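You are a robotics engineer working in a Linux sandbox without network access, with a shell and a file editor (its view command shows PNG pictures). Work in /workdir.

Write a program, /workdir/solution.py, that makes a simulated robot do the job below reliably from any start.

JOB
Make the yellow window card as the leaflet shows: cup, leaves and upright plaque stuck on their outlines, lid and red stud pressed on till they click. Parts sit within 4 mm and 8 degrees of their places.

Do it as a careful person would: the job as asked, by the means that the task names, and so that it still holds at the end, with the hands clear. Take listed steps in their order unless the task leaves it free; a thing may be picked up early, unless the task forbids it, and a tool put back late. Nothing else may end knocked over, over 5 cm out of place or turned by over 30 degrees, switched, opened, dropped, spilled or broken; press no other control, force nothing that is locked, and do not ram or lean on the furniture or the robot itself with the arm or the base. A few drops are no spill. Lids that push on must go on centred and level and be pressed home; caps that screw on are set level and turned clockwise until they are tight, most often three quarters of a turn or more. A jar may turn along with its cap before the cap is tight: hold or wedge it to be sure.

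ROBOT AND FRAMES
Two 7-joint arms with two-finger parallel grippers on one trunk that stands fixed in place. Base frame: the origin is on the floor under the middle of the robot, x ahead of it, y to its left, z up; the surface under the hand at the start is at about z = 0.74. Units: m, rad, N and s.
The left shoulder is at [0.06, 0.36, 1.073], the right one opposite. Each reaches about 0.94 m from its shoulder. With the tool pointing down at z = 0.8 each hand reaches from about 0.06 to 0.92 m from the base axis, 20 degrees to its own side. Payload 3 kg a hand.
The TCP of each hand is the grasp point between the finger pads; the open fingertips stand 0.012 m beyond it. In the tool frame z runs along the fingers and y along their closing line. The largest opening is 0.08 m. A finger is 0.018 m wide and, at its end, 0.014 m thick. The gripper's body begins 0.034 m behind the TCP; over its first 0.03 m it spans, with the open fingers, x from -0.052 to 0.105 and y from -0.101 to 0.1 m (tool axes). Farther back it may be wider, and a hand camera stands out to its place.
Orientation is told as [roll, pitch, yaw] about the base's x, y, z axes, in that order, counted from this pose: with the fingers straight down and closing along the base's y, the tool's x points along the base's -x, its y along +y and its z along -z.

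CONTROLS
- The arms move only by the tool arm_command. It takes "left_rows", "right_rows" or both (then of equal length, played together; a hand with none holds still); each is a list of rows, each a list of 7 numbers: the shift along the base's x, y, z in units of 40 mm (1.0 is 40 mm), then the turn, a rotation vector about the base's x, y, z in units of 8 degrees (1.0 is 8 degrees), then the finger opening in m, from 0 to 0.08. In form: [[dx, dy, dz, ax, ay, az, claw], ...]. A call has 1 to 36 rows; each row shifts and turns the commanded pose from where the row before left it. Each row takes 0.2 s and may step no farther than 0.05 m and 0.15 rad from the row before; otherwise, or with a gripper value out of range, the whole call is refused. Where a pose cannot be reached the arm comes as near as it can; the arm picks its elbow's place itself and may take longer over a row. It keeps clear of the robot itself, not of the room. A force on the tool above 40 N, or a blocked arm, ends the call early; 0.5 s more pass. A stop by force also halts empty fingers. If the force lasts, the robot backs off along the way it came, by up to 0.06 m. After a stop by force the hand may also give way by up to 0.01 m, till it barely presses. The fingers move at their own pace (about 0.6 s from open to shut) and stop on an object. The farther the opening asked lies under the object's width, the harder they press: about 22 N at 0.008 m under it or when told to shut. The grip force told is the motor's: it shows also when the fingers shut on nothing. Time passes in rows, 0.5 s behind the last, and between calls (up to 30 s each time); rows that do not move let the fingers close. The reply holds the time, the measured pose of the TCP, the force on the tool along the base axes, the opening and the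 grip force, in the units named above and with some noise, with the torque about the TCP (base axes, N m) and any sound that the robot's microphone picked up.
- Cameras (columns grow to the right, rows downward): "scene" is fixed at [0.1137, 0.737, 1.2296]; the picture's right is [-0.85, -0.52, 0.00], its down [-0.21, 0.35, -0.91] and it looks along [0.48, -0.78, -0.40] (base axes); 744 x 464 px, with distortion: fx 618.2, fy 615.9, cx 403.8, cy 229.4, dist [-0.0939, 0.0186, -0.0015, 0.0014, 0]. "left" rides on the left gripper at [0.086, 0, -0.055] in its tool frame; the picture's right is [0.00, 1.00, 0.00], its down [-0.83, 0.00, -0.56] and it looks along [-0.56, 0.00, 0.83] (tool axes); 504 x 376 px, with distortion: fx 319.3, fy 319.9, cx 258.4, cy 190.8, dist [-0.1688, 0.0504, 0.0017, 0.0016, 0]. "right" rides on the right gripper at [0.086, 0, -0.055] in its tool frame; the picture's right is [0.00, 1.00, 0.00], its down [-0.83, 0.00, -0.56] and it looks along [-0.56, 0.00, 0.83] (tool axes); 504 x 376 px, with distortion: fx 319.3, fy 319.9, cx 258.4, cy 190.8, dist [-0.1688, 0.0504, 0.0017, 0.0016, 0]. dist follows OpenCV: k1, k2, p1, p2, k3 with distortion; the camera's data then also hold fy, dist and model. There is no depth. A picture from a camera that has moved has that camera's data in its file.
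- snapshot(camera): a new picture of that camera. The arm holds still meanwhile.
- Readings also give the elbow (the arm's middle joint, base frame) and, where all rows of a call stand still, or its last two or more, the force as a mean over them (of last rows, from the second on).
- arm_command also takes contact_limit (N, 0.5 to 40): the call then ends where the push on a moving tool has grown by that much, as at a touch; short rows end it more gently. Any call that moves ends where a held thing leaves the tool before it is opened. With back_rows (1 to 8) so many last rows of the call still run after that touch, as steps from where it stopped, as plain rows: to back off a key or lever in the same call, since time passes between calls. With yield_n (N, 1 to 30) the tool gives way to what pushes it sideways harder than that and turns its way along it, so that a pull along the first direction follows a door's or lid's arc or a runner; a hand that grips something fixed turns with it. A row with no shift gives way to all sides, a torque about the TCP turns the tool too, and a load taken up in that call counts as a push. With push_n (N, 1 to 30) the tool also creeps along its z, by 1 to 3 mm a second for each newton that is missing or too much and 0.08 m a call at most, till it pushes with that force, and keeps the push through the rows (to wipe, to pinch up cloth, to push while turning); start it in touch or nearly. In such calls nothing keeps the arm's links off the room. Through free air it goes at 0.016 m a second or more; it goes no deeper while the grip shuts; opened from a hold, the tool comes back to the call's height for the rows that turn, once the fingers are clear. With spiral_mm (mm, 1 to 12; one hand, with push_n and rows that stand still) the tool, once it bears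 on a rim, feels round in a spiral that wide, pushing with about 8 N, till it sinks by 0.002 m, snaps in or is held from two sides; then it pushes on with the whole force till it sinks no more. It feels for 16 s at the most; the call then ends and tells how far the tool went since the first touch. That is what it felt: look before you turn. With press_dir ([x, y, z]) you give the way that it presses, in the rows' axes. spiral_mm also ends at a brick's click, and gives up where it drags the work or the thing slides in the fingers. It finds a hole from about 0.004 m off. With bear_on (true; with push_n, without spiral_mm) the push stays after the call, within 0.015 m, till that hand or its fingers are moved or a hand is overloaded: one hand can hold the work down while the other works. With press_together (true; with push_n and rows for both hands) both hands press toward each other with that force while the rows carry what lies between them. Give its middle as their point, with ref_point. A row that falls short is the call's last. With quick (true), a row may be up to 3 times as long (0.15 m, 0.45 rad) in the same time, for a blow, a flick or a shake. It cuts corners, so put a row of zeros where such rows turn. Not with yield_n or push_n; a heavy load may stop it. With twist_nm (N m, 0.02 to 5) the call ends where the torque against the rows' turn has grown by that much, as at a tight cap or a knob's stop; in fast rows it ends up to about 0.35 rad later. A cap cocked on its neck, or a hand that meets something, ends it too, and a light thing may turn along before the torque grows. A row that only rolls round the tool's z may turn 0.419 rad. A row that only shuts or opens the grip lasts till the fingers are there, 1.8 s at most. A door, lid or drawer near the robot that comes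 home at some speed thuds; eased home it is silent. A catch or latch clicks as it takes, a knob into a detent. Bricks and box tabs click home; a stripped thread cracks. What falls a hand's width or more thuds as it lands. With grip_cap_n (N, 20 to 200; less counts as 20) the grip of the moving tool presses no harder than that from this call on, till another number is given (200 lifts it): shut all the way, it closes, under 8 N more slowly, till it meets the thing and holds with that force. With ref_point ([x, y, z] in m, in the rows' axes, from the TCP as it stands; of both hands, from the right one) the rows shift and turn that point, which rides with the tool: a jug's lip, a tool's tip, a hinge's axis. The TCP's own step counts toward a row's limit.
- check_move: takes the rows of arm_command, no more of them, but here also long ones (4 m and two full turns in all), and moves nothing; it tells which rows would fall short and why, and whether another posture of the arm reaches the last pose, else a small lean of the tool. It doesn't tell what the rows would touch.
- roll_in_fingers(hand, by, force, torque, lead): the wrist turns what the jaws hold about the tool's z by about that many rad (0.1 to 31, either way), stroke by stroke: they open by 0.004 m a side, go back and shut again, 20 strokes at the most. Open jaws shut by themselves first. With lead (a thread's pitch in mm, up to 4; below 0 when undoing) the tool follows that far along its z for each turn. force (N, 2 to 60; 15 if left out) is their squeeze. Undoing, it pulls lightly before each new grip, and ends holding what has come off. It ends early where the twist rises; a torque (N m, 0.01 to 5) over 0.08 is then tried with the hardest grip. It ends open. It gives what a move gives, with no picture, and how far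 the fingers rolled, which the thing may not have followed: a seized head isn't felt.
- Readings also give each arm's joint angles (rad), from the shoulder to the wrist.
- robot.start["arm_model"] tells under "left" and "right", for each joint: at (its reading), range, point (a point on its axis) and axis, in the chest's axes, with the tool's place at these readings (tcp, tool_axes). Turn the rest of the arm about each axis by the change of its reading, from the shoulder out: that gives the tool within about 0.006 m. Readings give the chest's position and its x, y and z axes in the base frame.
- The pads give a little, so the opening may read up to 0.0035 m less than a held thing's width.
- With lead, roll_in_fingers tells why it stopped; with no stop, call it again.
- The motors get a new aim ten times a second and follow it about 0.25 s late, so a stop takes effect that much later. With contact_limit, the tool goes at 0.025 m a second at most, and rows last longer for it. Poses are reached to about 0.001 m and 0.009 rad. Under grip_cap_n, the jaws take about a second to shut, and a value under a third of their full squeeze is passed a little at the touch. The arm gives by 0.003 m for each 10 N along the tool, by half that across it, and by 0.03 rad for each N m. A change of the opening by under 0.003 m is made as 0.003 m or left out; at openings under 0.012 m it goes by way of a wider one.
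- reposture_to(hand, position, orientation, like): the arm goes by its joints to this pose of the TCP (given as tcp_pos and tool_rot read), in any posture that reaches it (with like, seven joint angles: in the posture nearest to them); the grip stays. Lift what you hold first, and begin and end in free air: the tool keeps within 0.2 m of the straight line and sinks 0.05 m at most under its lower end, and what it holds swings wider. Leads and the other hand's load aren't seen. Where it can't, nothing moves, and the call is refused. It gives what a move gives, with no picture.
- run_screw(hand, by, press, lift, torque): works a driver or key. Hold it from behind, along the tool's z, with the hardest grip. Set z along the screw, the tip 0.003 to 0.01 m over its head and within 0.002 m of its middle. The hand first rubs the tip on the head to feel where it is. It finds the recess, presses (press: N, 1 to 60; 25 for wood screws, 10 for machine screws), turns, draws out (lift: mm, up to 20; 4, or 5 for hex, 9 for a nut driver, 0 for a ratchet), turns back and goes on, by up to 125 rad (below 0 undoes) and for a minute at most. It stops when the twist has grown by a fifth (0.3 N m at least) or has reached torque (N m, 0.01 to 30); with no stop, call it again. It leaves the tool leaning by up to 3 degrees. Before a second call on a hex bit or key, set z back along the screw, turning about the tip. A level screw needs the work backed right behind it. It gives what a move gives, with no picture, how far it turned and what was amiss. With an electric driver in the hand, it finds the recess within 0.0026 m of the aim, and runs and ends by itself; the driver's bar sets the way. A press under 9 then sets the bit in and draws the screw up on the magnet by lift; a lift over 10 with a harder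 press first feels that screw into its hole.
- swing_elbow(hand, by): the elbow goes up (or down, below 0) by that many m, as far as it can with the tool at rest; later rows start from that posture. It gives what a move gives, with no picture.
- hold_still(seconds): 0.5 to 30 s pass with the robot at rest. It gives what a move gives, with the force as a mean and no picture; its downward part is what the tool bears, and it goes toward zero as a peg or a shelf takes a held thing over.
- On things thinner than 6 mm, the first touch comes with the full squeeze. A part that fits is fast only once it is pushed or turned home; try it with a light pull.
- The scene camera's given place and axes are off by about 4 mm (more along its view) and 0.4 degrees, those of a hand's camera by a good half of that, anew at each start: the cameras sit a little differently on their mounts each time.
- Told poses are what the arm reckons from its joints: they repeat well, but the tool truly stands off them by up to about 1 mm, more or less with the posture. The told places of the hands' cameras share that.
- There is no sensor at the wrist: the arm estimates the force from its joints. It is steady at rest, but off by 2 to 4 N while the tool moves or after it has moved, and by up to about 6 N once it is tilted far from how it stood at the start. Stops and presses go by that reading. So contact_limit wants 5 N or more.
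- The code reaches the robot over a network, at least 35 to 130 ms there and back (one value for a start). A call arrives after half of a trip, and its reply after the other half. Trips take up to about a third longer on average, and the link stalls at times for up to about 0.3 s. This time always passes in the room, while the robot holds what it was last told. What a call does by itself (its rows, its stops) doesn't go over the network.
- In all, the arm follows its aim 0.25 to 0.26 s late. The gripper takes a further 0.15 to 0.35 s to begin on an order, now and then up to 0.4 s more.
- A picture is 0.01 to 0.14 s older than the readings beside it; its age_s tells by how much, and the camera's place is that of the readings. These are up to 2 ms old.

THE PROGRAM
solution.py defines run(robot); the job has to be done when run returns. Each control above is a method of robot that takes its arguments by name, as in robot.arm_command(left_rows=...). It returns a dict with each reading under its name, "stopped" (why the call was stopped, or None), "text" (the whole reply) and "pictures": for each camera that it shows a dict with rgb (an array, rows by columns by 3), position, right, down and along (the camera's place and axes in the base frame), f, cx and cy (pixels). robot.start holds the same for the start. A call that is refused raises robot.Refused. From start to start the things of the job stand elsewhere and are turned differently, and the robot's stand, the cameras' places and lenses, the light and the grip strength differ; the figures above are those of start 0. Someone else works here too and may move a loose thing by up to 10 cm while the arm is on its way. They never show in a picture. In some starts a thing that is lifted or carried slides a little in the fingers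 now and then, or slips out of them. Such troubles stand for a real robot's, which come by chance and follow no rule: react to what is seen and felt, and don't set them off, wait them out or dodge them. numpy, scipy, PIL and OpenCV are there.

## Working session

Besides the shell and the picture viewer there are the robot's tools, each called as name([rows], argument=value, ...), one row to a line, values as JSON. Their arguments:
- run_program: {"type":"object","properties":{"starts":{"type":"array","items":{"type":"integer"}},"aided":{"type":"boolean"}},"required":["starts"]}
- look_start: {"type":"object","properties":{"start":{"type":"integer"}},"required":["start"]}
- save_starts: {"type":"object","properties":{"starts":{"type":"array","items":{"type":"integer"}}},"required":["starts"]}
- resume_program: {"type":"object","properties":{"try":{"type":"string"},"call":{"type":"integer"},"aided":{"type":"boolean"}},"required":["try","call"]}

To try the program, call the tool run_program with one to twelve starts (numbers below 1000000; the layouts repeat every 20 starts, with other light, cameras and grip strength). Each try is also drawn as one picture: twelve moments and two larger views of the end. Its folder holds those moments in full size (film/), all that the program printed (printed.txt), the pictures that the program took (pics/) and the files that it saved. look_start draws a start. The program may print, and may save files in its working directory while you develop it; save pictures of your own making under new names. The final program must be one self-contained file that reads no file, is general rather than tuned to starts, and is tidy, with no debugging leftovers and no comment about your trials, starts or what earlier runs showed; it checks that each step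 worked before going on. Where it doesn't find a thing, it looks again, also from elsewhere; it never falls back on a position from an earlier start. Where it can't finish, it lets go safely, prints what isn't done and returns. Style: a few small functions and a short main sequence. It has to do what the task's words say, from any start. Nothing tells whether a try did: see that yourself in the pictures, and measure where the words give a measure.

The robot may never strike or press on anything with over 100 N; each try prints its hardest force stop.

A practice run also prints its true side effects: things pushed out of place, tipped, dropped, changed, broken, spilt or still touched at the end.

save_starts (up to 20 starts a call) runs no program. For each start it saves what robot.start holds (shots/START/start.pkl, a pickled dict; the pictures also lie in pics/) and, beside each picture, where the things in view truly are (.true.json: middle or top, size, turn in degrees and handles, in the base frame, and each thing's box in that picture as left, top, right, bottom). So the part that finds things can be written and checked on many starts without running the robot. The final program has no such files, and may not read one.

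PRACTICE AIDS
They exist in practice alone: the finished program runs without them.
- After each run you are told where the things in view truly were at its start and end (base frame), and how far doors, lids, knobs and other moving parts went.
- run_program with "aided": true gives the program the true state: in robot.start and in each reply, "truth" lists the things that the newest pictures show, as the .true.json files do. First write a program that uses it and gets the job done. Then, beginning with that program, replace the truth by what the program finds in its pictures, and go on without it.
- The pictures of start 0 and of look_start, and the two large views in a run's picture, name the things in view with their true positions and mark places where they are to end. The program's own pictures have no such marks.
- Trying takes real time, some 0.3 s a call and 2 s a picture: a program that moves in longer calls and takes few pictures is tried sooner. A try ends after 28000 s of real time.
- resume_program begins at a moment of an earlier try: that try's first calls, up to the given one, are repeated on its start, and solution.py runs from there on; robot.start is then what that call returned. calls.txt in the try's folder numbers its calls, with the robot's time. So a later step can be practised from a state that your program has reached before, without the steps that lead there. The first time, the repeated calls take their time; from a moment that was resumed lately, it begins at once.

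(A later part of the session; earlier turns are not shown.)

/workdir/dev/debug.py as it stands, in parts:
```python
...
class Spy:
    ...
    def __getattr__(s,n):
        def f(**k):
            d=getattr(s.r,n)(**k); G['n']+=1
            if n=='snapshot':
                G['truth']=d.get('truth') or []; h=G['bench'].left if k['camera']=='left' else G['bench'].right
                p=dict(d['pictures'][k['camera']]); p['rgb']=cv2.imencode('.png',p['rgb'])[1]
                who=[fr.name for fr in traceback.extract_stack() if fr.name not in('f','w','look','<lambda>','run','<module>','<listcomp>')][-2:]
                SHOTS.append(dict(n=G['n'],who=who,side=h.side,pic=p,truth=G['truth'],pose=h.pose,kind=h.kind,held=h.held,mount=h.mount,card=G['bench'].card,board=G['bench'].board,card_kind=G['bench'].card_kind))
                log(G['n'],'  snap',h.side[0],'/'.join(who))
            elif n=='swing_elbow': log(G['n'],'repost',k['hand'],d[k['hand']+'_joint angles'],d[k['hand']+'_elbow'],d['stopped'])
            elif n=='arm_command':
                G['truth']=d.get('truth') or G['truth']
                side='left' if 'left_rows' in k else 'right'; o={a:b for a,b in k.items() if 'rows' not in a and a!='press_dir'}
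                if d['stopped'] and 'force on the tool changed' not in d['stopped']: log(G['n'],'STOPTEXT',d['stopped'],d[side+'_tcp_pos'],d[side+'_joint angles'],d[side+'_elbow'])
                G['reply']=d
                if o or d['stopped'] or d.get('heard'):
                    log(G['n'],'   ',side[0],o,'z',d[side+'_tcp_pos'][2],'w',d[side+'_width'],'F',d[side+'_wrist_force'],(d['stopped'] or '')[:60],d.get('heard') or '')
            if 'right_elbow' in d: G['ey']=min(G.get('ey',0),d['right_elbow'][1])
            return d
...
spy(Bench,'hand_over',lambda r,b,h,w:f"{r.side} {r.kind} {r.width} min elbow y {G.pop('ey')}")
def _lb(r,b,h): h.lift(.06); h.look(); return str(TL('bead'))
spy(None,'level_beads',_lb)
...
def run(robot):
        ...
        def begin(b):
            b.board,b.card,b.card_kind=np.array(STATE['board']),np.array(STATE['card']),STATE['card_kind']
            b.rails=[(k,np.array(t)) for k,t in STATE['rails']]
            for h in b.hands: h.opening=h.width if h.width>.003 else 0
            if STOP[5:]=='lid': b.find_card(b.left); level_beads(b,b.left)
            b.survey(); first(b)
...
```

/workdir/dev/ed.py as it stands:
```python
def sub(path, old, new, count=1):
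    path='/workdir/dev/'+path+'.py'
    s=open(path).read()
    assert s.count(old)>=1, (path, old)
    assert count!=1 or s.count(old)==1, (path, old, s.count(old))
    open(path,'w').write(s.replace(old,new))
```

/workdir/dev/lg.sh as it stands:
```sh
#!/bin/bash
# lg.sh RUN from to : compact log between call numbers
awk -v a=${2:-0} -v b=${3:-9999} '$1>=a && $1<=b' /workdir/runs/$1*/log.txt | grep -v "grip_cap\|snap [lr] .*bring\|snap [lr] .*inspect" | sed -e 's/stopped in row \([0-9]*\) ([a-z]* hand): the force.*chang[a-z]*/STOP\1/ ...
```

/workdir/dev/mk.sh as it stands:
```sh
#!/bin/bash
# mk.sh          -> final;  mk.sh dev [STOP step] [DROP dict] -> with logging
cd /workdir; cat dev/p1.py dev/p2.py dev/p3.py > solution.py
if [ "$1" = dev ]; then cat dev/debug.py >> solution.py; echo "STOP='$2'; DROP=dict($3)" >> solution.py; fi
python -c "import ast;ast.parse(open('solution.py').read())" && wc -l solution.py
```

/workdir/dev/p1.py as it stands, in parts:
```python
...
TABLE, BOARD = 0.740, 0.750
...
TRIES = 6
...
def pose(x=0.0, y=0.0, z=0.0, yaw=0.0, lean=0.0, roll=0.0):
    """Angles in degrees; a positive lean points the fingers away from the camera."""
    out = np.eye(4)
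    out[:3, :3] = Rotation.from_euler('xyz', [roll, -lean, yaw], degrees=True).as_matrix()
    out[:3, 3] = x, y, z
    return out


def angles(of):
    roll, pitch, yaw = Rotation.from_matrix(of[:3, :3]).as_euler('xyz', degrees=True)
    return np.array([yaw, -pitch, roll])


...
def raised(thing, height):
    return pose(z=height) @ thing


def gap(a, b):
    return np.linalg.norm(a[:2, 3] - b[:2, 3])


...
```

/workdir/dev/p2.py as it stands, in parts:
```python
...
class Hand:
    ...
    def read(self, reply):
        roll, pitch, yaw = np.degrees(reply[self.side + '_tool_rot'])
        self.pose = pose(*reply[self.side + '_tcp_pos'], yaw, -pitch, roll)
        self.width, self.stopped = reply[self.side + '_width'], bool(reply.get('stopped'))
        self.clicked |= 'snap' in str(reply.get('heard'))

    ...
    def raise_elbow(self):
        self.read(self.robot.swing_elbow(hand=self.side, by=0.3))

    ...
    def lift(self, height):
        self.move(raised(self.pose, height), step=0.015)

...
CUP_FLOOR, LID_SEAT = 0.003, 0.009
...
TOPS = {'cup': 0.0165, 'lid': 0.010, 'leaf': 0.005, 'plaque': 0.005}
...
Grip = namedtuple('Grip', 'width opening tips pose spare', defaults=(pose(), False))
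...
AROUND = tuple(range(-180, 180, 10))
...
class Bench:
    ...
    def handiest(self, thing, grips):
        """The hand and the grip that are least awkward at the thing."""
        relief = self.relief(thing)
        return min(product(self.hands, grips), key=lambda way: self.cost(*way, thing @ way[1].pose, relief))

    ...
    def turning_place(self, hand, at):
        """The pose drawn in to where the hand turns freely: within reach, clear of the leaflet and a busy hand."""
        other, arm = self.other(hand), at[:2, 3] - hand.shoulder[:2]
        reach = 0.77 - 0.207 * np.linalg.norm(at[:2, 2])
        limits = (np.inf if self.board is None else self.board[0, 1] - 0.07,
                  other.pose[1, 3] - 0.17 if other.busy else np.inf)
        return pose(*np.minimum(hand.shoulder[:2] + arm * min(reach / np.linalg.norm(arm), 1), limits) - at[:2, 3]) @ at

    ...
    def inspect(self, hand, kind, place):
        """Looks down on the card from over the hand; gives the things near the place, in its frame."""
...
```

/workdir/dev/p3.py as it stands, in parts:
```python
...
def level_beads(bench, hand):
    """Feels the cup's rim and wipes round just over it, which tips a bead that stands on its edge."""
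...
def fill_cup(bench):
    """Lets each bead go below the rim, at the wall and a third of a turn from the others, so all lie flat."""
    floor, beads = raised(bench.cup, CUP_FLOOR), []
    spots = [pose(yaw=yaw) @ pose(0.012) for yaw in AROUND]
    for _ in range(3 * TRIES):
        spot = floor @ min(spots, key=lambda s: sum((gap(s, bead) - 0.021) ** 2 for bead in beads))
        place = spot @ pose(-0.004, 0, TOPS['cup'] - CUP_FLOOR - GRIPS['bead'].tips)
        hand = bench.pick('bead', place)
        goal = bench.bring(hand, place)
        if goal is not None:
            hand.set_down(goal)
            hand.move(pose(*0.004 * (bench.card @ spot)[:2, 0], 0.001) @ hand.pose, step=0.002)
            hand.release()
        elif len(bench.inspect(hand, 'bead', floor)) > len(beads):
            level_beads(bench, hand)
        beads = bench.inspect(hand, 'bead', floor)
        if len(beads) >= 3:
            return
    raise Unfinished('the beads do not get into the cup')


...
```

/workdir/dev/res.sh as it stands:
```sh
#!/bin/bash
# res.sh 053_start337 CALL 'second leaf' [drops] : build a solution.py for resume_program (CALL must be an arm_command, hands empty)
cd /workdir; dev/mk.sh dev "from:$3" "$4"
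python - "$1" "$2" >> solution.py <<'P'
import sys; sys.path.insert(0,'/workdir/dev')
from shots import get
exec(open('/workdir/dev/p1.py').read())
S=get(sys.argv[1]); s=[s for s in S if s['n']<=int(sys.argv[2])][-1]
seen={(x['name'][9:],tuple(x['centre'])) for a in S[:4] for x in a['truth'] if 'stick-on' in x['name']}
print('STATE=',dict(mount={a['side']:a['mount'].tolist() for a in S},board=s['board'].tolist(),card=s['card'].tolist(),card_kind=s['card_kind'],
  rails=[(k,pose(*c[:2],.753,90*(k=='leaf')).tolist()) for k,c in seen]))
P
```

View /tmp/a.png

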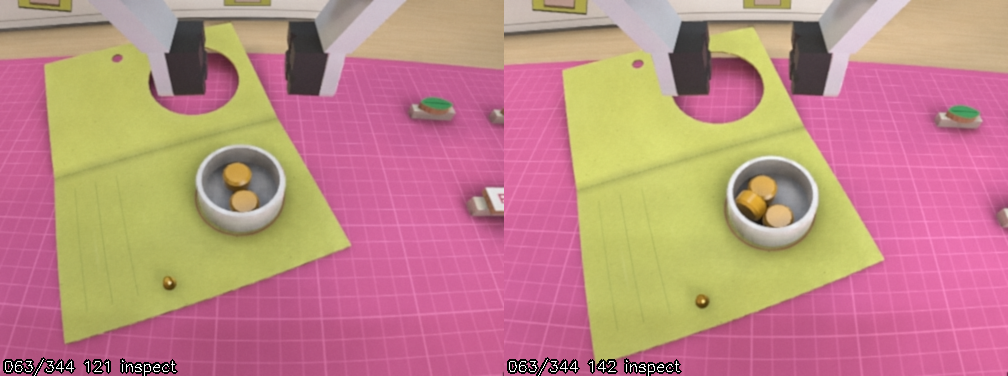

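```bash
cd /workdir; cat dev/ed.py; python - <<'P'
import sys; sys.path.insert(0,'dev')
from ed import sub
sub('p1','from itertools import chain, product','from itertools import chain, combinations, product')
sub('p2','''        self.home = pose(0.38, 0.35 * self.sign, 1.0)
''','''        self.home, self.posture = pose(0.38, 0.35 * self.sign, 1.0), robot.start[side + '_joint angles']
''')
sub('p2','''    def touch(self, goal''','''    def go_home(self):
        """Goes by the joints, so that the elbow ends on top however it has drifted."""
        with suppress(self.robot.Refused):
            self.read(self.robot.reposture_to(hand=self.side, position=self.home[:3, 3].tolist(),
                                              orientation=[0, 0, 0], like=self.posture))

    def touch(self, goal''')
sub('p2','''    def travel(self, hand, goal):
        """Moves high over the board; the other hand makes way unless it is busy."""
        other = self.other(hand)
        if goal is hand.home:
            hand.raise_elbow()
        elif gap(other.pose, other.home) > 0.01 and not other.busy:
            self.travel(other, other.home)
        path = [''','''    def park(self, hand):
        if gap(hand.pose, hand.home) > 0.01:
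            x, y, z = hand.pose[:3, 3]
            self.cross(hand, self.turning_place(hand, pose(x, y, max(z, BOARD + 0.12))))
            hand.go_home()
            self.cross(hand, hand.home)

    def travel(self, hand, goal):
        """Goes to the pose; the other hand makes way unless it is busy."""
        if not self.other(hand).busy:
            self.park(self.other(hand))
        self.cross(hand, goal)

    def cross(self, hand, goal):
        """Moves high over the board."""
        path = [''')
sub('p2','''                hand.lift(0.02)
            path = []''','''                hand.lift(0.02)
                hand.raise_elbow()
            path = []''')
sub('p3','''        bench.travel(hand, hand.home)
''','''        bench.park(hand)
''')
sub('p3','''def fill_cup(bench):
    """Lets each bead go below the rim, at the wall and a third of a turn from the others, so all lie flat."""
    floor, beads = raised(bench.cup, CUP_FLOOR), []
    spots = [pose(yaw=yaw) @ pose(0.012) for yaw in AROUND]
    for _ in range(3 * TRIES):
        spot = floor @ min(spots, key=lambda s: sum((gap(s, bead) - 0.021) ** 2 for bead in beads))
''','''def next_spot(beads):
    """The spot at the cup's wall that leaves the most room between all three beads."""
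    plans = combinations([pose(yaw=yaw) @ pose(0.012) for yaw in AROUND], 3 - len(beads))
    return max(plans, key=lambda plan: min(gap(a, b) for a in plan for b in (*plan, *beads) if a is not b))[0]


def fill_cup(bench):
    """Lets each bead go below the rim and clear of the others, so that all lie flat."""
    floor, beads = raised(bench.cup, CUP_FLOOR), []
    for _ in range(3 * TRIES):
        spot = floor @ next_spot(beads)
''')
sub('p3','''def level_beads(bench, hand):
    """Feels the cup's rim and wipes round just over it, which tips a bead that stands on its edge."""
    rim = pose(*(bench.card @ raised(bench.cup, TOPS['cup'] + 0.012))[:3, 3], angles(hand.pose)[0])
    hand.opening = 0.0
''','''def level_beads(bench):
    """Feels the cup's rim and wipes round just over it, which tips a bead that stands on its edge."""
    rim = bench.card @ raised(bench.cup, TOPS['cup'] + 0.012)
    hand, grip = bench.handiest(rim, [Grip(0, 0, 0, pose(yaw=yaw)) for yaw in AROUND])
    rim, hand.opening = rim @ grip.pose, 0.0
''')
sub('p3','level_beads(bench, hand)\n','level_beads(bench)\n')
P
sed -i 's/def _lb(r,b,h): h.lift/def _lb(r,b): h=min(b.hands,key=lambda h:h.pose[2,3]); h.lift/; s/level_beads(b,b.left)/b.survey(); level_beads(b)/' dev/debug.py
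sed -i "s/elif n=='swing_elbow':/elif n in('swing_elbow','reposture_to'):/" dev/debug.py
dev/res.sh 063_start344 141 lid
```

```text
def sub(path, old, new, count=1):
    path='/workdir/dev/'+path+'.py'
    s=open(path).read()
    assert s.count(old)>=1, (path, old)
    assert count!=1 or s.count(old)==1, (path, old, s.count(old))
    open(path,'w').write(s.replace(old,new))
1317 solution.py
```

resume_program(try="063_start344", call=141, aided=true)

```text
start 344: the program ran to its end; ended at 498 s after 202 calls; force stops 0; side effects: none; picture: runs/065_start344/film.png
truly, at the start (base frame, m): yellow window card middle [0.627, -0.004, 0.754], turned -179.0 degrees; shaker cup middle [0.796, 0.257, 0.758], turned -56.0 degrees; gold shaker bead middle [0.504, 0.15, 0.754], turned -20.0 degrees; gold shaker bead middle [0.531, -0.086, 0.754], turned -65.0 degrees; gold shaker bead middle [0.524, 0.014, 0.754], turned 69.0 degrees; stick-on leaf middle [0.73, -0.235, 0.761], turned -90.0 degrees; stick-on leaf middle [0.73, -0.305, 0.761], turned -90.0 degrees; stick-on plaque middle [0.65, -0.27, 0.761], turned -90.0 degrees; shaker lid middle [0.724, 0.356, 0.755], turned 121.0 degrees; red press stud middle [0.707, -0.387, 0.755], turned -74.0 degrees; pink project board middle [0.64, -0.035, 0.749], turned -90.0 degrees; yellow window card cover middle [0.726, 0.007, 0.76], turned to 11.0 degrees (shut 180.0, open 0.0)
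truly, at the end (base frame, m): yellow window card middle [0.618, -0.042, 0.754], turned -171.0 degrees; shaker cup middle [0.624, -0.073, 0.759], turned -67.0 degrees; gold shaker bead middle [0.63, -0.07, 0.759], turned -30.0 degrees; gold shaker bead middle [0.616, -0.061, 0.762], turned -131.0 degrees; gold shaker bead middle [0.612, -0.078, 0.759], turned 62.0 degrees; stick-on leaf middle [0.73, -0.235, 0.761], turned -90.0 degrees; stick-on leaf middle [0.73, -0.305, 0.761], turned -90.0 degrees; stick-on plaque middle [0.65, -0.27, 0.761], turned -90.0 degrees; shaker lid middle [0.624, -0.072, 0.767], turned 123.0 degrees; red press stud middle [0.707, -0.387, 0.755], turned -74.0 degrees
truly, parts that move: yellow window card cover turns from 180 (shut) to 0 (open) degrees: 11 at the start, 10.9 to 11 on the way, 11 at the end
Not done: lid, fold, stud, first leaf, second leaf, plaque (the lid does not click).
```

```bash
cd /workdir; dev/lg.sh 065_start344 0 40 260; grep -n "reposture" runs/065_start344/calls.txt | head -3; grep repost runs/065_start344/log.txt | head
```

```text
0 === step lid
2 repost right [0.005, -0.641, 0.026, 2.869, 0.019, 0.911, 0.012] [0629, -0.358, 1.376] None
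5   snap l begin/find_card
5 find_card [647.0 -66.2 750.9][-158.8 0.2 0.1] Terr[0 0.8 0.9] yaw-159.0
7   snap l begin/survey
9   snap l begin/survey
11 repost left [0.309, -0.663, -0.302, 2.861, -0.225, 0.934, 0.202] [0591, 0.424, 1.3709] None
14   snap r begin/survey
16   snap r begin/survey
16 survey {'cup': 1, 'lid': 1, 'bead': 3, 'stud': 1, 'leaf': 2, 'plaque': 1} card [647.0 -67.3 750.3][-158.8 0.1 -0.3]
19     r c6 z 0.7789 w 0 F [-1.1, -0.9, 2.7] STOP11 
22   snap r begin/_lb
22 level_beads [([0.635, 081, 0.759], -27.0, 0), ([0.622, 073, 0.762], -129.0, 90), ([0.616, 089, 0.759], 65.0, 0)]
24 repost right [0.009, -0.639, 0.026, 2.864, 0.016, 0.918, 0.017] [0619, -0.3591, 1.376] None
27   snap l begin/survey
29   snap l begin/survey
31 repost left [0.307, -0.663, -0.297, 2.861, -0.223, 0.935, 0.209] [059, 0.423, 1.3709] None
34   snap r begin/survey
36   snap r begin/survey
36 survey {'cup': 1, 'lid': 1, 'bead': 3, 'stud': 1, 'leaf': 2, 'plaque': 1} card [621.3 -55.8 750.4][-167.5 0 -0.2]
38 repost right [0.009, -0.642, 0.023, 2.869, 0.021, 0.913, 0.016] [063, -0.359, 1.3751] None
143:143 205.6 s reposture_to
152:152 221.2 s reposture_to
165:165 251.5 s reposture_to
2 repost right [0.005, -0.641, 0.026, 2.869, 0.019, 0.911, 0.012] [-0.0629, -0.358, 1.376] None
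11 repost left [0.309, -0.663, -0.302, 2.861, -0.225, 0.934, 0.202] [-0.0591, 0.424, 1.3709] None
24 repost right [0.009, -0.639, 0.026, 2.864, 0.016, 0.918, 0.017] [-0.0619, -0.3591, 1.376] None
31 repost left [0.307, -0.663, -0.297, 2.861, -0.223, 0.935, 0.209] [-0.059, 0.423, 1.3709] None
38 repost right [0.009, -0.642, 0.023, 2.869, 0.021, 0.913, 0.016] [-0.063, -0.359, 1.3751] None
66 repost left [0.312, -0.667, -0.305, 2.862, -0.227, 0.935, 0.208] [-0.06, 0.425, 1.3698] None
201 repost right [0.009, -0.642, 0.026, 2.869, 0.017, 0.911, 0.016] [-0.0629, -0.3591, 1.3749] None
```

```bash
cd /workdir; python - <<'P'
import sys,re; sys.path.insert(0,'dev')
from ed import sub
s=open('dev/p3.py').read()
a=s.index('WIPE = '); b=s.index('def next_spot')
s=s[:a]+s[b:]
s=s.replace('''        elif len(bench.inspect(hand, 'bead', floor)) > len(beads):
            level_beads(bench)
''','')
open('dev/p3.py','w').write(s)
s=open('dev/debug.py').read()
s='\n'.join(l for l in s.split('\n') if 'level_beads' not in l and 'def _lb' not in l)
open('dev/debug.py','w').write(s)
P
dev/mk.sh dev
```

```text
1298 solution.py
```

run_program(starts=[360,361,362,363,364,365,366,367,368,369,370,371], aided=true)

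```text
start 360: the program ran to its end; ended at 497 s after 320 calls; force stops 0; side effects: none; picture: runs/066_start360/film.png
truly, at the start (base frame, m): yellow window card middle [0.62, -0.085, 0.754], turned -90.0 degrees; shaker cup middle [0.584, 0.134, 0.758], turned -61.0 degrees; gold shaker bead middle [0.506, -0.082, 0.754], turned -30.0 degrees; gold shaker bead middle [0.529, 0.123, 0.754], turned -92.0 degrees; gold shaker bead middle [0.472, 0.286, 0.754], turned 14.0 degrees; stick-on leaf middle [0.68, -0.235, 0.761], turned -90.0 degrees; stick-on leaf middle [0.68, -0.305, 0.761], turned -90.0 degrees; stick-on plaque middle [0.6, -0.27, 0.761], turned -90.0 degrees; shaker lid middle [0.67, 0.319, 0.755], turned 59.0 degrees; red press stud middle [0.453, -0.159, 0.755], turned 50.0 degrees; yellow window card cover middle [0.611, 0.014, 0.76], turned to 11.0 degrees (shut 180.0, open 0.0); pink project board middle [0.59, -0.035, 0.749], turned -90.0 degrees
truly, at the end (base frame, m): yellow window card middle [0.625, -0.034, 0.754], turned -89.0 degrees; shaker cup middle [0.655, -0.034, 0.759], turned -60.0 degrees; gold shaker bead middle [0.665, -0.037, 0.759], turned -29.0 degrees; gold shaker bead middle [0.654, -0.023, 0.759], turned -91.0 degrees; gold shaker bead middle [0.644, -0.039, 0.759], turned 17.0 degrees; stick-on leaf middle [0.68, -0.235, 0.761], turned -90.0 degrees; stick-on leaf middle [0.68, -0.305, 0.761], turned -90.0 degrees; stick-on plaque middle [0.6, -0.27, 0.761], turned -90.0 degrees; shaker lid middle [0.655, -0.034, 0.766], turned 117.0 degrees; red press stud middle [0.605, -0.072, 0.758], turned 141.0 degrees; pink project board middle [0.59, -0.035, 0.749], turned -90.0 degrees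; yellow window card cover middle [0.616, -0.034, 0.753], turned to 179.7 degrees (shut 180.0, open 0.0); window card leaflet middle [0.905, -0.138, 0.873], turned -79.0 degrees
truly, parts that move: yellow window card cover turns from 180 (shut) to 0 (open) degrees: 11 at the start, 11 to 180.1 on the way, 179.7 at the end
Not done: first leaf, second leaf, plaque (the left hand cannot get where it has to go).

start 361: the program ran to its end; ended at 614 s after 385 calls; force stops 4, the hardest at 54 N; side effects: none; picture: runs/066_start361/film.png
truly, at the start (base frame, m): yellow window card middle [0.586, -0.028, 0.754], turned 21.0 degrees; shaker cup middle [0.475, 0.121, 0.758], turned 178.0 degrees; gold shaker bead middle [0.57, 0.112, 0.754], turned -95.0 degrees; gold shaker bead middle [0.747, -0.053, 0.754], turned 136.0 degrees; gold shaker bead middle [0.698, 0.089, 0.754], turned -53.0 degrees; stick-on leaf middle [0.68, -0.235, 0.761], turned -90.0 degrees; stick-on leaf middle [0.68, -0.305, 0.761], turned -90.0 degrees; stick-on plaque middle [0.6, -0.27, 0.761], turned -90.0 degrees; shaker lid middle [0.755, 0.253, 0.753], turned -171.0 degrees; red press stud middle [0.745, -0.275, 0.755], turned -51.0 degrees; yellow window card cover middle [0.496, -0.071, 0.76], turned to 11.0 degrees (shut 180.0, open 0.0); pink project board middle [0.59, -0.035, 0.749], turned -90.0 degrees; window card leaflet middle [0.876, -0.094, 0.873], turned -91.0 degrees
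truly, at the end (base frame, m): yellow window card middle [0.629, 0.085, 0.754], turned -92.0 degrees; shaker cup middle [0.658, 0.085, 0.759], turned 66.0 degrees; gold shaker bead middle [0.658, 0.089, 0.759], turned 153.0 degrees; gold shaker bead middle [0.666, 0.075, 0.759], turned 23.0 degrees; gold shaker bead middle [0.65, 0.075, 0.759], turned -165.0 degrees; stick-on leaf middle [0.596, 0.073, 0.756], turned 124.0 degrees; stick-on leaf middle [0.602, 0.102, 0.756], turned -128.0 degrees; stick-on plaque middle [0.566, 0.087, 0.756], turned -92.0 degrees; shaker lid middle [0.658, 0.085, 0.765], turned 79.0 degrees; red press stud middle [0.607, 0.049, 0.758], turned 38.0 degrees
truly, parts that move: yellow window card cover turns from 180 (shut) to 0 (open) degrees: 11 at the start, 11 to 180.1 on the way, 179.7 at the end
The card is made.

start 362: the program ran to its end; ended at 563 s after 362 calls; force stops 3, the hardest at 54 N; side effects: none; picture: runs/066_start362/film.png
truly, at the start (base frame, m): yellow window card middle [0.683, 0.053, 0.754], turned 125.0 degrees; shaker cup middle [0.696, 0.394, 0.758], turned -10.0 degrees; gold shaker bead middle [0.862, 0.366, 0.754], turned 59.0 degrees; gold shaker bead middle [0.767, 0.312, 0.754], turned -109.0 degrees; gold shaker bead middle [0.755, 0.19, 0.754], turned -44.0 degrees; stick-on leaf middle [0.83, -0.135, 0.761], turned -90.0 degrees; stick-on leaf middle [0.83, -0.205, 0.761], turned -90.0 degrees; stick-on plaque middle [0.75, -0.17, 0.761], turned -90.0 degrees; shaker lid middle [0.593, 0.242, 0.755], turned -97.0 degrees; red press stud middle [0.675, -0.213, 0.755], turned -146.0 degrees; yellow window card cover middle [0.747, -0.023, 0.76], turned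 to 11.0 degrees (shut 180.0, open 0.0); pink project board middle [0.74, 0.065, 0.749], turned -90.0 degrees
truly, at the end (base frame, m): yellow window card middle [0.68, 0.094, 0.754], turned -90.0 degrees; shaker cup middle [0.709, 0.095, 0.759], turned 130.0 degrees; gold shaker bead middle [0.71, 0.099, 0.759], turned -149.0 degrees; gold shaker bead middle [0.715, 0.084, 0.759], turned 59.0 degrees; gold shaker bead middle [0.699, 0.088, 0.759], turned 96.0 degrees; stick-on leaf middle [0.648, 0.079, 0.756], turned 125.0 degrees; stick-on leaf middle [0.652, 0.111, 0.756], turned -124.0 degrees; stick-on plaque middle [0.618, 0.094, 0.756], turned -89.0 degrees; shaker lid middle [0.709, 0.095, 0.765], turned 43.0 degrees; red press stud middle [0.66, 0.057, 0.758], turned -55.0 degrees
truly, parts that move: yellow window card cover turns from 180 (shut) to 0 (open) degrees: 11 at the start, 11 to 180.1 on the way, 179.7 at the end
The card is made.

start 363: the program ran to its end; ended at 576 s after 359 calls; force stops 3, the hardest at 53 N; side effects: none; picture: runs/066_start363/film.png
truly, at the start (base frame, m): yellow window card middle [0.59, 0.058, 0.754], turned -8.0 degrees; shaker cup middle [0.537, 0.296, 0.758], turned -99.0 degrees; gold shaker bead middle [0.518, 0.381, 0.754], turned 140.0 degrees; gold shaker bead middle [0.561, 0.421, 0.754], turned -76.0 degrees; gold shaker bead middle [0.763, 0.331, 0.744], turned -125.0 degrees; stick-on leaf middle [0.68, -0.135, 0.761], turned -90.0 degrees; stick-on leaf middle [0.68, -0.205, 0.761], turned -90.0 degrees; stick-on plaque middle [0.6, -0.17, 0.761], turned -90.0 degrees; shaker lid middle [0.7, 0.364, 0.755], turned 28.0 degrees; red press stud middle [0.722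, -0.001, 0.755], turned 100.0 degrees; yellow window card cover middle [0.491, 0.063, 0.76], turned to 11.0 degrees (shut 180.0, open 0.0); pink project board middle [0.59, 0.065, 0.749], turned -90.0 degrees; window card leaflet middle [0.928, -0.016, 0.873], turned -108.0 degrees
truly, at the end (base frame, m): yellow window card middle [0.627, 0.09, 0.754], turned -88.0 degrees; shaker cup middle [0.656, 0.091, 0.759], turned -177.0 degrees; gold shaker bead middle [0.649, 0.081, 0.759], turned 55.0 degrees; gold shaker bead middle [0.656, 0.095, 0.759], turned -150.0 degrees; gold shaker bead middle [0.665, 0.082, 0.759], turned 157.0 degrees; stick-on leaf middle [0.595, 0.075, 0.756], turned 127.0 degrees; stick-on leaf middle [0.599, 0.105, 0.756], turned -123.0 degrees; stick-on plaque middle [0.565, 0.088, 0.756], turned -88.0 degrees; shaker lid middle [0.656, 0.091, 0.766], turned -50.0 degrees; red press stud middle [0.608, 0.052, 0.758], turned -163.0 degrees; yellow window card cover middle [0.618, 0.09, 0.753], turned to 179.7 degrees (shut 180.0, open 0.0)
truly, parts that move: yellow window card cover turns from 180 (shut) to 0 (open) degrees: 11 at the start, 11 to 180.1 on the way, 179.7 at the end
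The card is made.

start 364: the program ran to its end; ended at 350 s after 225 calls; force stops 0; side effects: none; picture: runs/066_start364/film.png
truly, at the start (base frame, m): yellow window card middle [0.627, -0.004, 0.754], turned -179.0 degrees; shaker cup middle [0.796, 0.257, 0.758], turned -56.0 degrees; gold shaker bead middle [0.504, 0.15, 0.754], turned -20.0 degrees; gold shaker bead middle [0.531, -0.086, 0.754], turned -65.0 degrees; gold shaker bead middle [0.524, 0.014, 0.754], turned 69.0 degrees; stick-on leaf middle [0.73, -0.235, 0.761], turned -90.0 degrees; stick-on leaf middle [0.73, -0.305, 0.761], turned -90.0 degrees; stick-on plaque middle [0.65, -0.27, 0.761], turned -90.0 degrees; shaker lid middle [0.724, 0.356, 0.755], turned 121.0 degrees; red press stud middle [0.707, -0.387, 0.755], turned -74.0 degrees; pink project board middle [0.64, -0.035, 0.749], turned -90.0 degrees
truly, at the end (base frame, m): yellow window card middle [0.623, -0.034, 0.754], turned -89.0 degrees; shaker cup middle [0.654, -0.033, 0.759], turned 35.0 degrees; gold shaker bead middle [0.653, -0.023, 0.759], turned 73.0 degrees; gold shaker bead middle [0.666, -0.037, 0.759], turned 27.0 degrees; gold shaker bead middle [0.646, -0.04, 0.759], turned 161.0 degrees; stick-on leaf middle [0.73, -0.235, 0.761], turned -90.0 degrees; stick-on leaf middle [0.73, -0.305, 0.761], turned -90.0 degrees; stick-on plaque middle [0.65, -0.27, 0.761], turned -90.0 degrees; shaker lid middle [0.654, -0.033, 0.765], turned -147.0 degrees; red press stud middle [0.604, -0.071, 0.758], turned 17.0 degrees
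truly, parts that move: yellow window card cover turns from 180 (shut) to 0 (open) degrees: 11 at the start, 11 to 180.1 on the way, 179.7 at the end
Not done: first leaf, second leaf, plaque (the left hand cannot get where it has to go).

start 365: the program ran to its end; ended at 359 s after 233 calls; force stops 0; side effects: none; picture: runs/066_start365/film.png
truly, at the start (base frame, m): yellow window card middle [0.713, 0.065, 0.754], turned -107.0 degrees; shaker cup middle [0.559, 0.142, 0.758], turned 95.0 degrees; gold shaker bead middle [0.676, 0.322, 0.754], turned -46.0 degrees; gold shaker bead middle [0.604, 0.231, 0.754], turned -7.0 degrees; gold shaker bead middle [0.727, 0.431, 0.754], turned 29.0 degrees; stick-on leaf middle [0.78, -0.135, 0.761], turned -90.0 degrees; stick-on leaf middle [0.78, -0.205, 0.761], turned -90.0 degrees; stick-on plaque middle [0.7, -0.17, 0.761], turned -90.0 degrees; shaker lid middle [0.755, 0.281, 0.757], turned -90.0 degrees; red press stud middle [0.785, -0.287, 0.755], turned 100.0 degrees; yellow window card cover middle [0.734, 0.163, 0.76], turned to 11.0 degrees (shut 180.0, open 0.0); pink project board middle [0.69, 0.065, 0.749], turned -90.0 degrees
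truly, at the end (base frame, m): yellow window card middle [0.623, -0.031, 0.754], turned -89.0 degrees; shaker cup middle [0.653, -0.03, 0.76], turned 116.0 degrees; gold shaker bead middle [0.642, -0.036, 0.759], turned -25.0 degrees; gold shaker bead middle [0.653, -0.021, 0.759], turned 14.0 degrees; gold shaker bead middle [0.66, -0.037, 0.759], turned 49.0 degrees; stick-on leaf middle [0.78, -0.135, 0.761], turned -90.0 degrees; stick-on leaf middle [0.78, -0.205, 0.761], turned -90.0 degrees; stick-on plaque middle [0.7, -0.17, 0.761], turned -90.0 degrees; shaker lid middle [0.654, -0.03, 0.766], turned -69.0 degrees; red press stud middle [0.604, -0.069, 0.758], turned -163.0 degrees; yellow window card cover middle [0.614, -0.032, 0.753], turned to 179.7 degrees (shut 180.0, open 0.0); pink project board middle [0.69, 0.065, 0.749], turned -90.0 degrees; window card leaflet middle [0.998, 0.019, 0.873], turned -91.0 degrees
truly, parts that move: yellow window card cover turns from 180 (shut) to 0 (open) degrees: 11 at the start, 11 to 180.1 on the way, 179.7 at the end
Not done: first leaf, second leaf, plaque (the left hand cannot get where it has to go).

start 366: the program ran to its end; ended at 346 s after 216 calls; force stops 1, the hardest at 40 N; side effects: none; picture: runs/066_start366/film.png
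truly, at the start (base frame, m): yellow window card middle [0.72, -0.135, 0.754], turned -90.0 degrees; shaker cup middle [0.57, 0.109, 0.758], turned 20.0 degrees; gold shaker bead middle [0.636, 0.131, 0.754], turned -84.0 degrees; gold shaker bead middle [0.588, -0.069, 0.754], turned -112.0 degrees; gold shaker bead middle [0.617, -0.102, 0.754], turned 75.0 degrees; stick-on leaf middle [0.78, -0.285, 0.761], turned -90.0 degrees; stick-on leaf middle [0.78, -0.355, 0.761], turned -90.0 degrees; stick-on plaque middle [0.7, -0.32, 0.761], turned -90.0 degrees; shaker lid middle [0.798, 0.078, 0.756], turned 171.0 degrees; red press stud middle [0.749, -0.211, 0.755], turned -138.0 degrees; pink project board middle [0.69, -0.085, 0.749], turned -90.0 degrees
truly, at the end (base frame, m): yellow window card middle [0.624, -0.04, 0.754], turned -90.0 degrees; shaker cup middle [0.654, -0.04, 0.759], turned 20.0 degrees; gold shaker bead middle [0.647, -0.03, 0.759], turned -84.0 degrees; gold shaker bead middle [0.648, -0.051, 0.759], turned -111.0 degrees; gold shaker bead middle [0.664, -0.038, 0.759], turned 75.0 degrees; stick-on leaf middle [0.78, -0.285, 0.761], turned -90.0 degrees; stick-on leaf middle [0.78, -0.355, 0.761], turned -90.0 degrees; stick-on plaque middle [0.7, -0.32, 0.761], turned -90.0 degrees; shaker lid middle [0.654, -0.04, 0.765], turned 141.0 degrees; red press stud middle [0.603, -0.077, 0.758], turned -46.0 degrees; yellow window card cover middle [0.615, -0.04, 0.753], turned to 179.7 degrees (shut 180.0, open 0.0); pink project board middle [0.69, -0.085, 0.749], turned -90.0 degrees; window card leaflet middle [0.984, -0.108, 0.873], turned -87.0 degrees
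truly, parts that move: yellow window card cover turns from 180 (shut) to 0 (open) degrees: 11 at the start, 10.9 to 180.1 on the way, 179.7 at the end
Not done: first leaf, second leaf, plaque (the left hand cannot get where it has to go).

start 367: the program ran to its end; ended at 563 s after 364 calls; force stops 3, the hardest at 52 N; side effects: none; picture: runs/066_start367/film.png
truly, at the start (base frame, m): yellow window card middle [0.546, 0.185, 0.755], turned -171.0 degrees; shaker cup middle [0.495, 0.318, 0.758], turned 45.0 degrees; gold shaker bead middle [0.419, 0.092, 0.754], turned -84.0 degrees; gold shaker bead middle [0.539, 0.442, 0.754], turned 131.0 degrees; gold shaker bead middle [0.671, 0.315, 0.754], turned 45.0 degrees; stick-on leaf middle [0.63, -0.135, 0.761], turned -90.0 degrees; stick-on leaf middle [0.63, -0.205, 0.761], turned -90.0 degrees; stick-on plaque middle [0.55, -0.17, 0.761], turned -90.0 degrees; shaker lid middle [0.64, 0.411, 0.755], turned 122.0 degrees; red press stud middle [0.713, -0.256, 0.745], turned -75.0 degrees; yellow window card cover middle [0.642, 0.209, 0.762], turned to 11.0 degrees (shut 180.0, open 0.0); window card leaflet middle [0.875, -0.013, 0.873], turned -94.0 degrees; pink project board middle [0.54, 0.065, 0.749], turned -90.0 degrees
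truly, at the end (base frame, m): yellow window card middle [0.586, 0.09, 0.754], turned -89.0 degrees; shaker cup middle [0.615, 0.09, 0.759], turned 127.0 degrees; gold shaker bead middle [0.622, 0.079, 0.759], turned 0.0 degrees; gold shaker bead middle [0.607, 0.08, 0.759], turned -147.0 degrees; gold shaker bead middle [0.615, 0.093, 0.759], turned 88.0 degrees; stick-on leaf middle [0.559, 0.106, 0.756], turned -125.0 degrees; stick-on leaf middle [0.554, 0.078, 0.756], turned 126.0 degrees; stick-on plaque middle [0.524, 0.09, 0.756], turned -90.0 degrees; shaker lid middle [0.615, 0.09, 0.766], turned -156.0 degrees; red press stud middle [0.566, 0.053, 0.758], turned 17.0 degrees; yellow window card cover middle [0.577, 0.09, 0.753], turned to 179.7 degrees (shut 180.0, open 0.0); pink project board middle [0.54, 0.065, 0.749], turned -90.0 degrees
truly, parts that move: yellow window card cover turns from 180 (shut) to 0 (open) degrees: 11 at the start, 11 to 180.1 on the way, 179.7 at the end
The card is made.

start 368: the program ran to its end; ended at 728 s after 464 calls; force stops 3, the hardest at 53 N; side effects: none; picture: runs/066_start368/film.png
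truly, at the start (base frame, m): yellow window card middle [0.562, -0.042, 0.754], turned 167.0 degrees; shaker cup middle [0.52, 0.113, 0.758], turned -131.0 degrees; gold shaker bead middle [0.536, 0.289, 0.754], turned 139.0 degrees; gold shaker bead middle [0.646, 0.089, 0.754], turned 58.0 degrees; gold shaker bead middle [0.736, 0.323, 0.754], turned -89.0 degrees; stick-on leaf middle [0.68, -0.235, 0.761], turned -90.0 degrees; stick-on leaf middle [0.68, -0.305, 0.761], turned -90.0 degrees; stick-on plaque middle [0.6, -0.27, 0.761], turned -90.0 degrees; shaker lid middle [0.614, 0.336, 0.755], turned -104.0 degrees; red press stud middle [0.566, -0.207, 0.755], turned 137.0 degrees; window card leaflet middle [0.888, 0.047, 0.873], turned -97.0 degrees; pink project board middle [0.59, -0.035, 0.749], turned -90.0 degrees; yellow window card cover middle [0.661, -0.057, 0.76], turned to 11.0 degrees (shut 180.0, open 0.0)
truly, at the end (base frame, m): yellow window card middle [0.614, 0.087, 0.755], turned -89.0 degrees; shaker cup middle [0.644, 0.087, 0.761], turned -30.0 degrees; gold shaker bead middle [0.639, 0.093, 0.76], turned -171.0 degrees; gold shaker bead middle [0.651, 0.076, 0.76], turned 164.0 degrees; gold shaker bead middle [0.635, 0.077, 0.76], turned 17.0 degrees; stick-on leaf middle [0.582, 0.073, 0.757], turned -54.0 degrees; stick-on leaf middle [0.587, 0.103, 0.757], turned -123.0 degrees; stick-on plaque middle [0.552, 0.085, 0.757], turned -89.0 degrees; shaker lid middle [0.644, 0.087, 0.767], turned -3.0 degrees; red press stud middle [0.594, 0.049, 0.759], turned 29.0 degrees; yellow window card cover middle [0.605, 0.087, 0.754], turned to 179.7 degrees (shut 180.0, open 0.0)
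truly, parts that move: yellow window card cover turns from 180 (shut) to 0 (open) degrees: 11 at the start, 11 to 180.1 on the way, 179.7 at the end
The card is made.

start 369: the program ran to its end; ended at 579 s after 355 calls; force stops 1, the hardest at 46 N; side effects: none; picture: runs/066_start369/film.png
truly, at the start (base frame, m): yellow window card middle [0.659, 0.022, 0.754], turned 99.0 degrees; shaker cup middle [0.688, 0.387, 0.758], turned 73.0 degrees; gold shaker bead middle [0.682, 0.163, 0.754], turned -54.0 degrees; gold shaker bead middle [0.629, 0.391, 0.754], turned 101.0 degrees; gold shaker bead middle [0.556, 0.388, 0.754], turned 138.0 degrees; stick-on leaf middle [0.68, -0.185, 0.761], turned -90.0 degrees; stick-on leaf middle [0.68, -0.255, 0.761], turned -90.0 degrees; stick-on plaque middle [0.6, -0.22, 0.761], turned -90.0 degrees; shaker lid middle [0.486, 0.168, 0.755], turned 123.0 degrees; red press stud middle [0.478, 0.072, 0.755], turned -57.0 degrees; pink project board middle [0.59, 0.015, 0.749], turned -90.0 degrees; yellow window card cover middle [0.683, -0.075, 0.76], turned to 11.0 degrees (shut 180.0, open 0.0); window card leaflet middle [0.893, 0.06, 0.873], turned -83.0 degrees
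truly, at the end (base frame, m): yellow window card middle [0.626, 0.088, 0.754], turned -90.0 degrees; shaker cup middle [0.655, 0.088, 0.759], turned -115.0 degrees; gold shaker bead middle [0.646, 0.079, 0.759], turned 116.0 degrees; gold shaker bead middle [0.655, 0.091, 0.759], turned -86.0 degrees; gold shaker bead middle [0.662, 0.077, 0.759], turned -43.0 degrees; stick-on leaf middle [0.594, 0.075, 0.756], turned 126.0 degrees; stick-on leaf middle [0.6, 0.104, 0.756], turned -125.0 degrees; stick-on plaque middle [0.565, 0.088, 0.756], turned -90.0 degrees; shaker lid middle [0.655, 0.088, 0.766], turned -66.0 degrees; red press stud middle [0.606, 0.05, 0.758], turned 32.0 degrees; yellow window card cover middle [0.617, 0.088, 0.753], turned to 179.7 degrees (shut 180.0, open 0.0)
truly, parts that move: yellow window card cover turns from 180 (shut) to 0 (open) degrees: 11 at the start, 10.9 to 180.1 on the way, 179.7 at the end
The card is made.

start 370: the program ran to its end; ended at 380 s after 239 calls; force stops 0; side effects: none; picture: runs/066_start370/film.png
truly, at the start (base frame, m): yellow window card middle [0.698, -0.067, 0.754], turned -116.0 degrees; shaker cup middle [0.54, 0.175, 0.758], turned -106.0 degrees; gold shaker bead middle [0.6, 0.06, 0.754], turned -36.0 degrees; gold shaker bead middle [0.682, 0.265, 0.754], turned -131.0 degrees; gold shaker bead middle [0.737, 0.162, 0.754], turned 37.0 degrees; stick-on leaf middle [0.78, -0.185, 0.761], turned -90.0 degrees; stick-on leaf middle [0.78, -0.255, 0.761], turned -90.0 degrees; stick-on plaque middle [0.7, -0.22, 0.761], turned -90.0 degrees; shaker lid middle [0.821, 0.219, 0.755], turned 81.0 degrees; red press stud middle [0.843, -0.124, 0.755],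 turned -78.0 degrees; pink project board middle [0.69, 0.015, 0.749], turned -90.0 degrees; yellow window card cover middle [0.734, 0.025, 0.76], turned to 11.0 degrees (shut 180.0, open 0.0)
truly, at the end (base frame, m): yellow window card middle [0.625, -0.034, 0.754], turned -90.0 degrees; shaker cup middle [0.655, -0.035, 0.759], turned -106.0 degrees; gold shaker bead middle [0.654, -0.024, 0.759], turned -2.0 degrees; gold shaker bead middle [0.665, -0.039, 0.759], turned -131.0 degrees; gold shaker bead middle [0.644, -0.04, 0.759], turned 76.0 degrees; stick-on leaf middle [0.78, -0.185, 0.761], turned -90.0 degrees; stick-on leaf middle [0.78, -0.255, 0.761], turned -90.0 degrees; stick-on plaque middle [0.7, -0.22, 0.761], turned -90.0 degrees; shaker lid middle [0.655, -0.035, 0.766], turned 90.0 degrees; red press stud middle [0.605, -0.071, 0.758], turned 3.0 degrees; yellow window card cover middle [0.616, -0.034, 0.753], turned to 179.7 degrees (shut 180.0, open 0.0); pink project board middle [0.69, 0.015, 0.749], turned -90.0 degrees; window card leaflet middle [1.01, -0.092, 0.873], turned -89.0 degrees
truly, parts that move: yellow window card cover turns from 180 (shut) to 0 (open) degrees: 11 at the start, 10.9 to 180.1 on the way, 179.7 at the end
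Not done: first leaf, second leaf, plaque (the left hand cannot get where it has to go).

start 371: the program ran to its end; ended at 576 s after 369 calls; force stops 3, the hardest at 52 N; side effects: none; picture: runs/066_start371/film.png
truly, at the start (base frame, m): yellow window card middle [0.577, -0.082, 0.754], turned -158.0 degrees; shaker cup middle [0.692, 0.106, 0.758], turned -53.0 degrees; gold shaker bead middle [0.805, 0.28, 0.754], turned -160.0 degrees; gold shaker bead middle [0.584, 0.23, 0.754], turned 148.0 degrees; gold shaker bead middle [0.538, 0.048, 0.754], turned -154.0 degrees; stick-on leaf middle [0.78, -0.235, 0.761], turned -90.0 degrees; stick-on leaf middle [0.78, -0.305, 0.761], turned -90.0 degrees; stick-on plaque middle [0.7, -0.27, 0.761], turned -90.0 degrees; shaker lid middle [0.603, 0.317, 0.755], turned 24.0 degrees; red press stud middle [0.582, 0.065, 0.755], turned 153.0 degrees; yellow window card cover middle [0.665, -0.037, 0.76], turned to 11.0 degrees (shut 180.0, open 0.0); pink project board middle [0.69, -0.035, 0.749], turned -90.0 degrees
truly, at the end (base frame, m): yellow window card middle [0.625, 0.088, 0.754], turned -88.0 degrees; shaker cup middle [0.657, 0.089, 0.759], turned 18.0 degrees; gold shaker bead middle [0.657, 0.093, 0.759], turned -86.0 degrees; gold shaker bead middle [0.663, 0.078, 0.759], turned -136.0 degrees; gold shaker bead middle [0.647, 0.081, 0.759], turned -85.0 degrees; stick-on leaf middle [0.593, 0.074, 0.756], turned 127.0 degrees; stick-on leaf middle [0.598, 0.104, 0.756], turned -123.0 degrees; stick-on plaque middle [0.564, 0.085, 0.756], turned -88.0 degrees; shaker lid middle [0.657, 0.089, 0.766], turned 95.0 degrees; red press stud middle [0.606,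 0.05, 0.758], turned -111.0 degrees; yellow window card cover middle [0.616, 0.088, 0.753], turned to 179.7 degrees (shut 180.0, open 0.0)
truly, parts that move: yellow window card cover turns from 180 (shut) to 0 (open) degrees: 11 at the start, 11 to 180.1 on the way, 179.7 at the end
The card is made.
```

```bash
cd /workdir; for s in 361 364; do a=$(grep "=== step first leaf" runs/066_start$s/log.txt | cut -d' ' -f1); dev/lg.sh 066_start$s $((a-3)) $((a+14)) 250; echo; done
```

```text
227 track_card True 0.74 [622.9 -34.5 747.3][-91.5 0.6 0.3] Terr[-1.1 0.5 -2.7] yaw-92.0
227 inspect stud 1.0 [-0.9 -0.2 0][91.5 -0.3 0.6]Terr[-1.2 -0.1 -2.5] yaw38.0
228 === step first leaf
229 STOPTEXT stopped in row 13 (right hand): the force on the tool passed its limit at 50 N (the readings are from after the stop) (hand on the other arm); the commanded pose is now the measured one [0.5462, 006, 0.8443] [-1.854, -0.585, 2.524, 2.075
229     l {} z 0.8443 w 0 F [0.6, -0.8, -1.6] stopped in row 13 (right hand): the force on the tool passed 
231 repost left [-1.899, -0.522, 2.56, 2.08, 0.431, 0.532, -0.15] [0.1731, 0.1689, 1.3129] None
232 STOPTEXT stopped in row 5 (left hand): the force on the tool passed its limit at 51 N (the readings are from after the stop) (hand on the other arm); the commanded pose is now the measured one [0.5399, 0119, 0.8655] [-1.808, -0.557, 2.468, 2.047,
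232     l {} z 0.8655 w 0.0101 F [2.4, 0.2, -1.5] stopped in row 5 (left hand): the force on the tool passed i 
234 repost left [-1.887, -0.483, 2.539, 2.049, 0.37, 0.649, 0.124] [0.169, 0.178, 1.3209] None
235 STOPTEXT stopped in row 4 (right hand): the force on the tool passed its limit at 54 N (the readings are from after the stop) (hand on the other arm); the commanded pose is now the measured one [0.5412, 0191, 0.8783] [-1.84, -0.532, 2.489, 2.016,
235     l {} z 0.8783 w 0 F [1.4, -1.5, 0] stopped in row 4 (right hand): the force on the tool passed  
237 repost left [-1.972, -0.449, 2.62, 2.016, 0.326, 0.705, 0.276] [0.176, 0.1911, 1.3268] None
237 MISSED [678.0 -233.8 845.5][90.8 0 0] at [599.9 -69.6 842.6][89.2 10.3 -0.6] strain 0 [-0.6, 1.089, 1.143, 1.826, -0.915, 0.955, -0.679] t: 372.6 left_tcp_pos: [0.5411, 017, 0.8992] left_tool_rot: [019, 047, -0.174] left_wrist_force: [2.0, 0.2, -
240 repost left [-1.829, -0.497, 2.464, 1.991, 0.428, 0.78, 0.349] [0.1629, 0.173, 1.3199] stopped (right hand): the force on the tool passed its limit at 40 N (the readings are from after the stop); the commanded pose is now the measured one

210 track_card True 0.76 [624.4 -35.7 751.1][-89.4 0.1 0.1] Terr[1.3 -1.7 1.1] yaw-89.0
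210 inspect stud 1.0 [-0.8 -0.1 0][0 0 0]Terr[0.7 -2.1 1.1] yaw17.0
211 === step first leaf
214 MISSED [729.3 -305.3 845.4][89.6 0 0] at [603.1 -70.7 849.4][91.4 12.6 -0.6] strain 0 [0, 0.543, 0.461, 2.028, 035, 0.545, -1.176] t: 331.1 left_tcp_pos: [0.5521, 0106, 0.8385] left_tool_rot: [0.012, -0.173, -0.733] left_wrist_force: [-9.9, 3.6, 
217 MISSED [654.3 -35.3 850.4][100.6 -0.1 -0.1] at [603.1 -70.7 849.4][91.4 12.6 -0.6] strain 0 [0, 0.543, 0.461, 2.028, 035, 0.545, -1.176] t: 333.8 left_tcp_pos: [0.5521, 0106, 0.8385] left_tool_rot: [0.012, -0.173, -0.733] left_wrist_force: [-9.8,
221 repost left [0.332, -0.667, -0.321, 2.861, -0.248, 0.937, 0.227] [058, 0.4279, 1.3699] None
224 repost right [-0.176, -0.653, 0.222, 2.864, 0.169, 0.925, -0.103] [063, -0.32, 1.373] None
```

```bash
cd /workdir; python - <<'P'
import sys,re; sys.path.insert(0,'dev')
from ed import sub
sub('p2','''            x, y, z = hand.pose[:3, 3]
            self.cross(hand, self.turning_place(hand, pose(x, y, max(z, BOARD + 0.12))))
''','''            self.cross(hand, pose(0.54, 0.33 * hand.sign, max(hand.pose[2, 3], 0.95)))
''')
P
dev/mk.sh dev
```

```text
1297 solution.py
```

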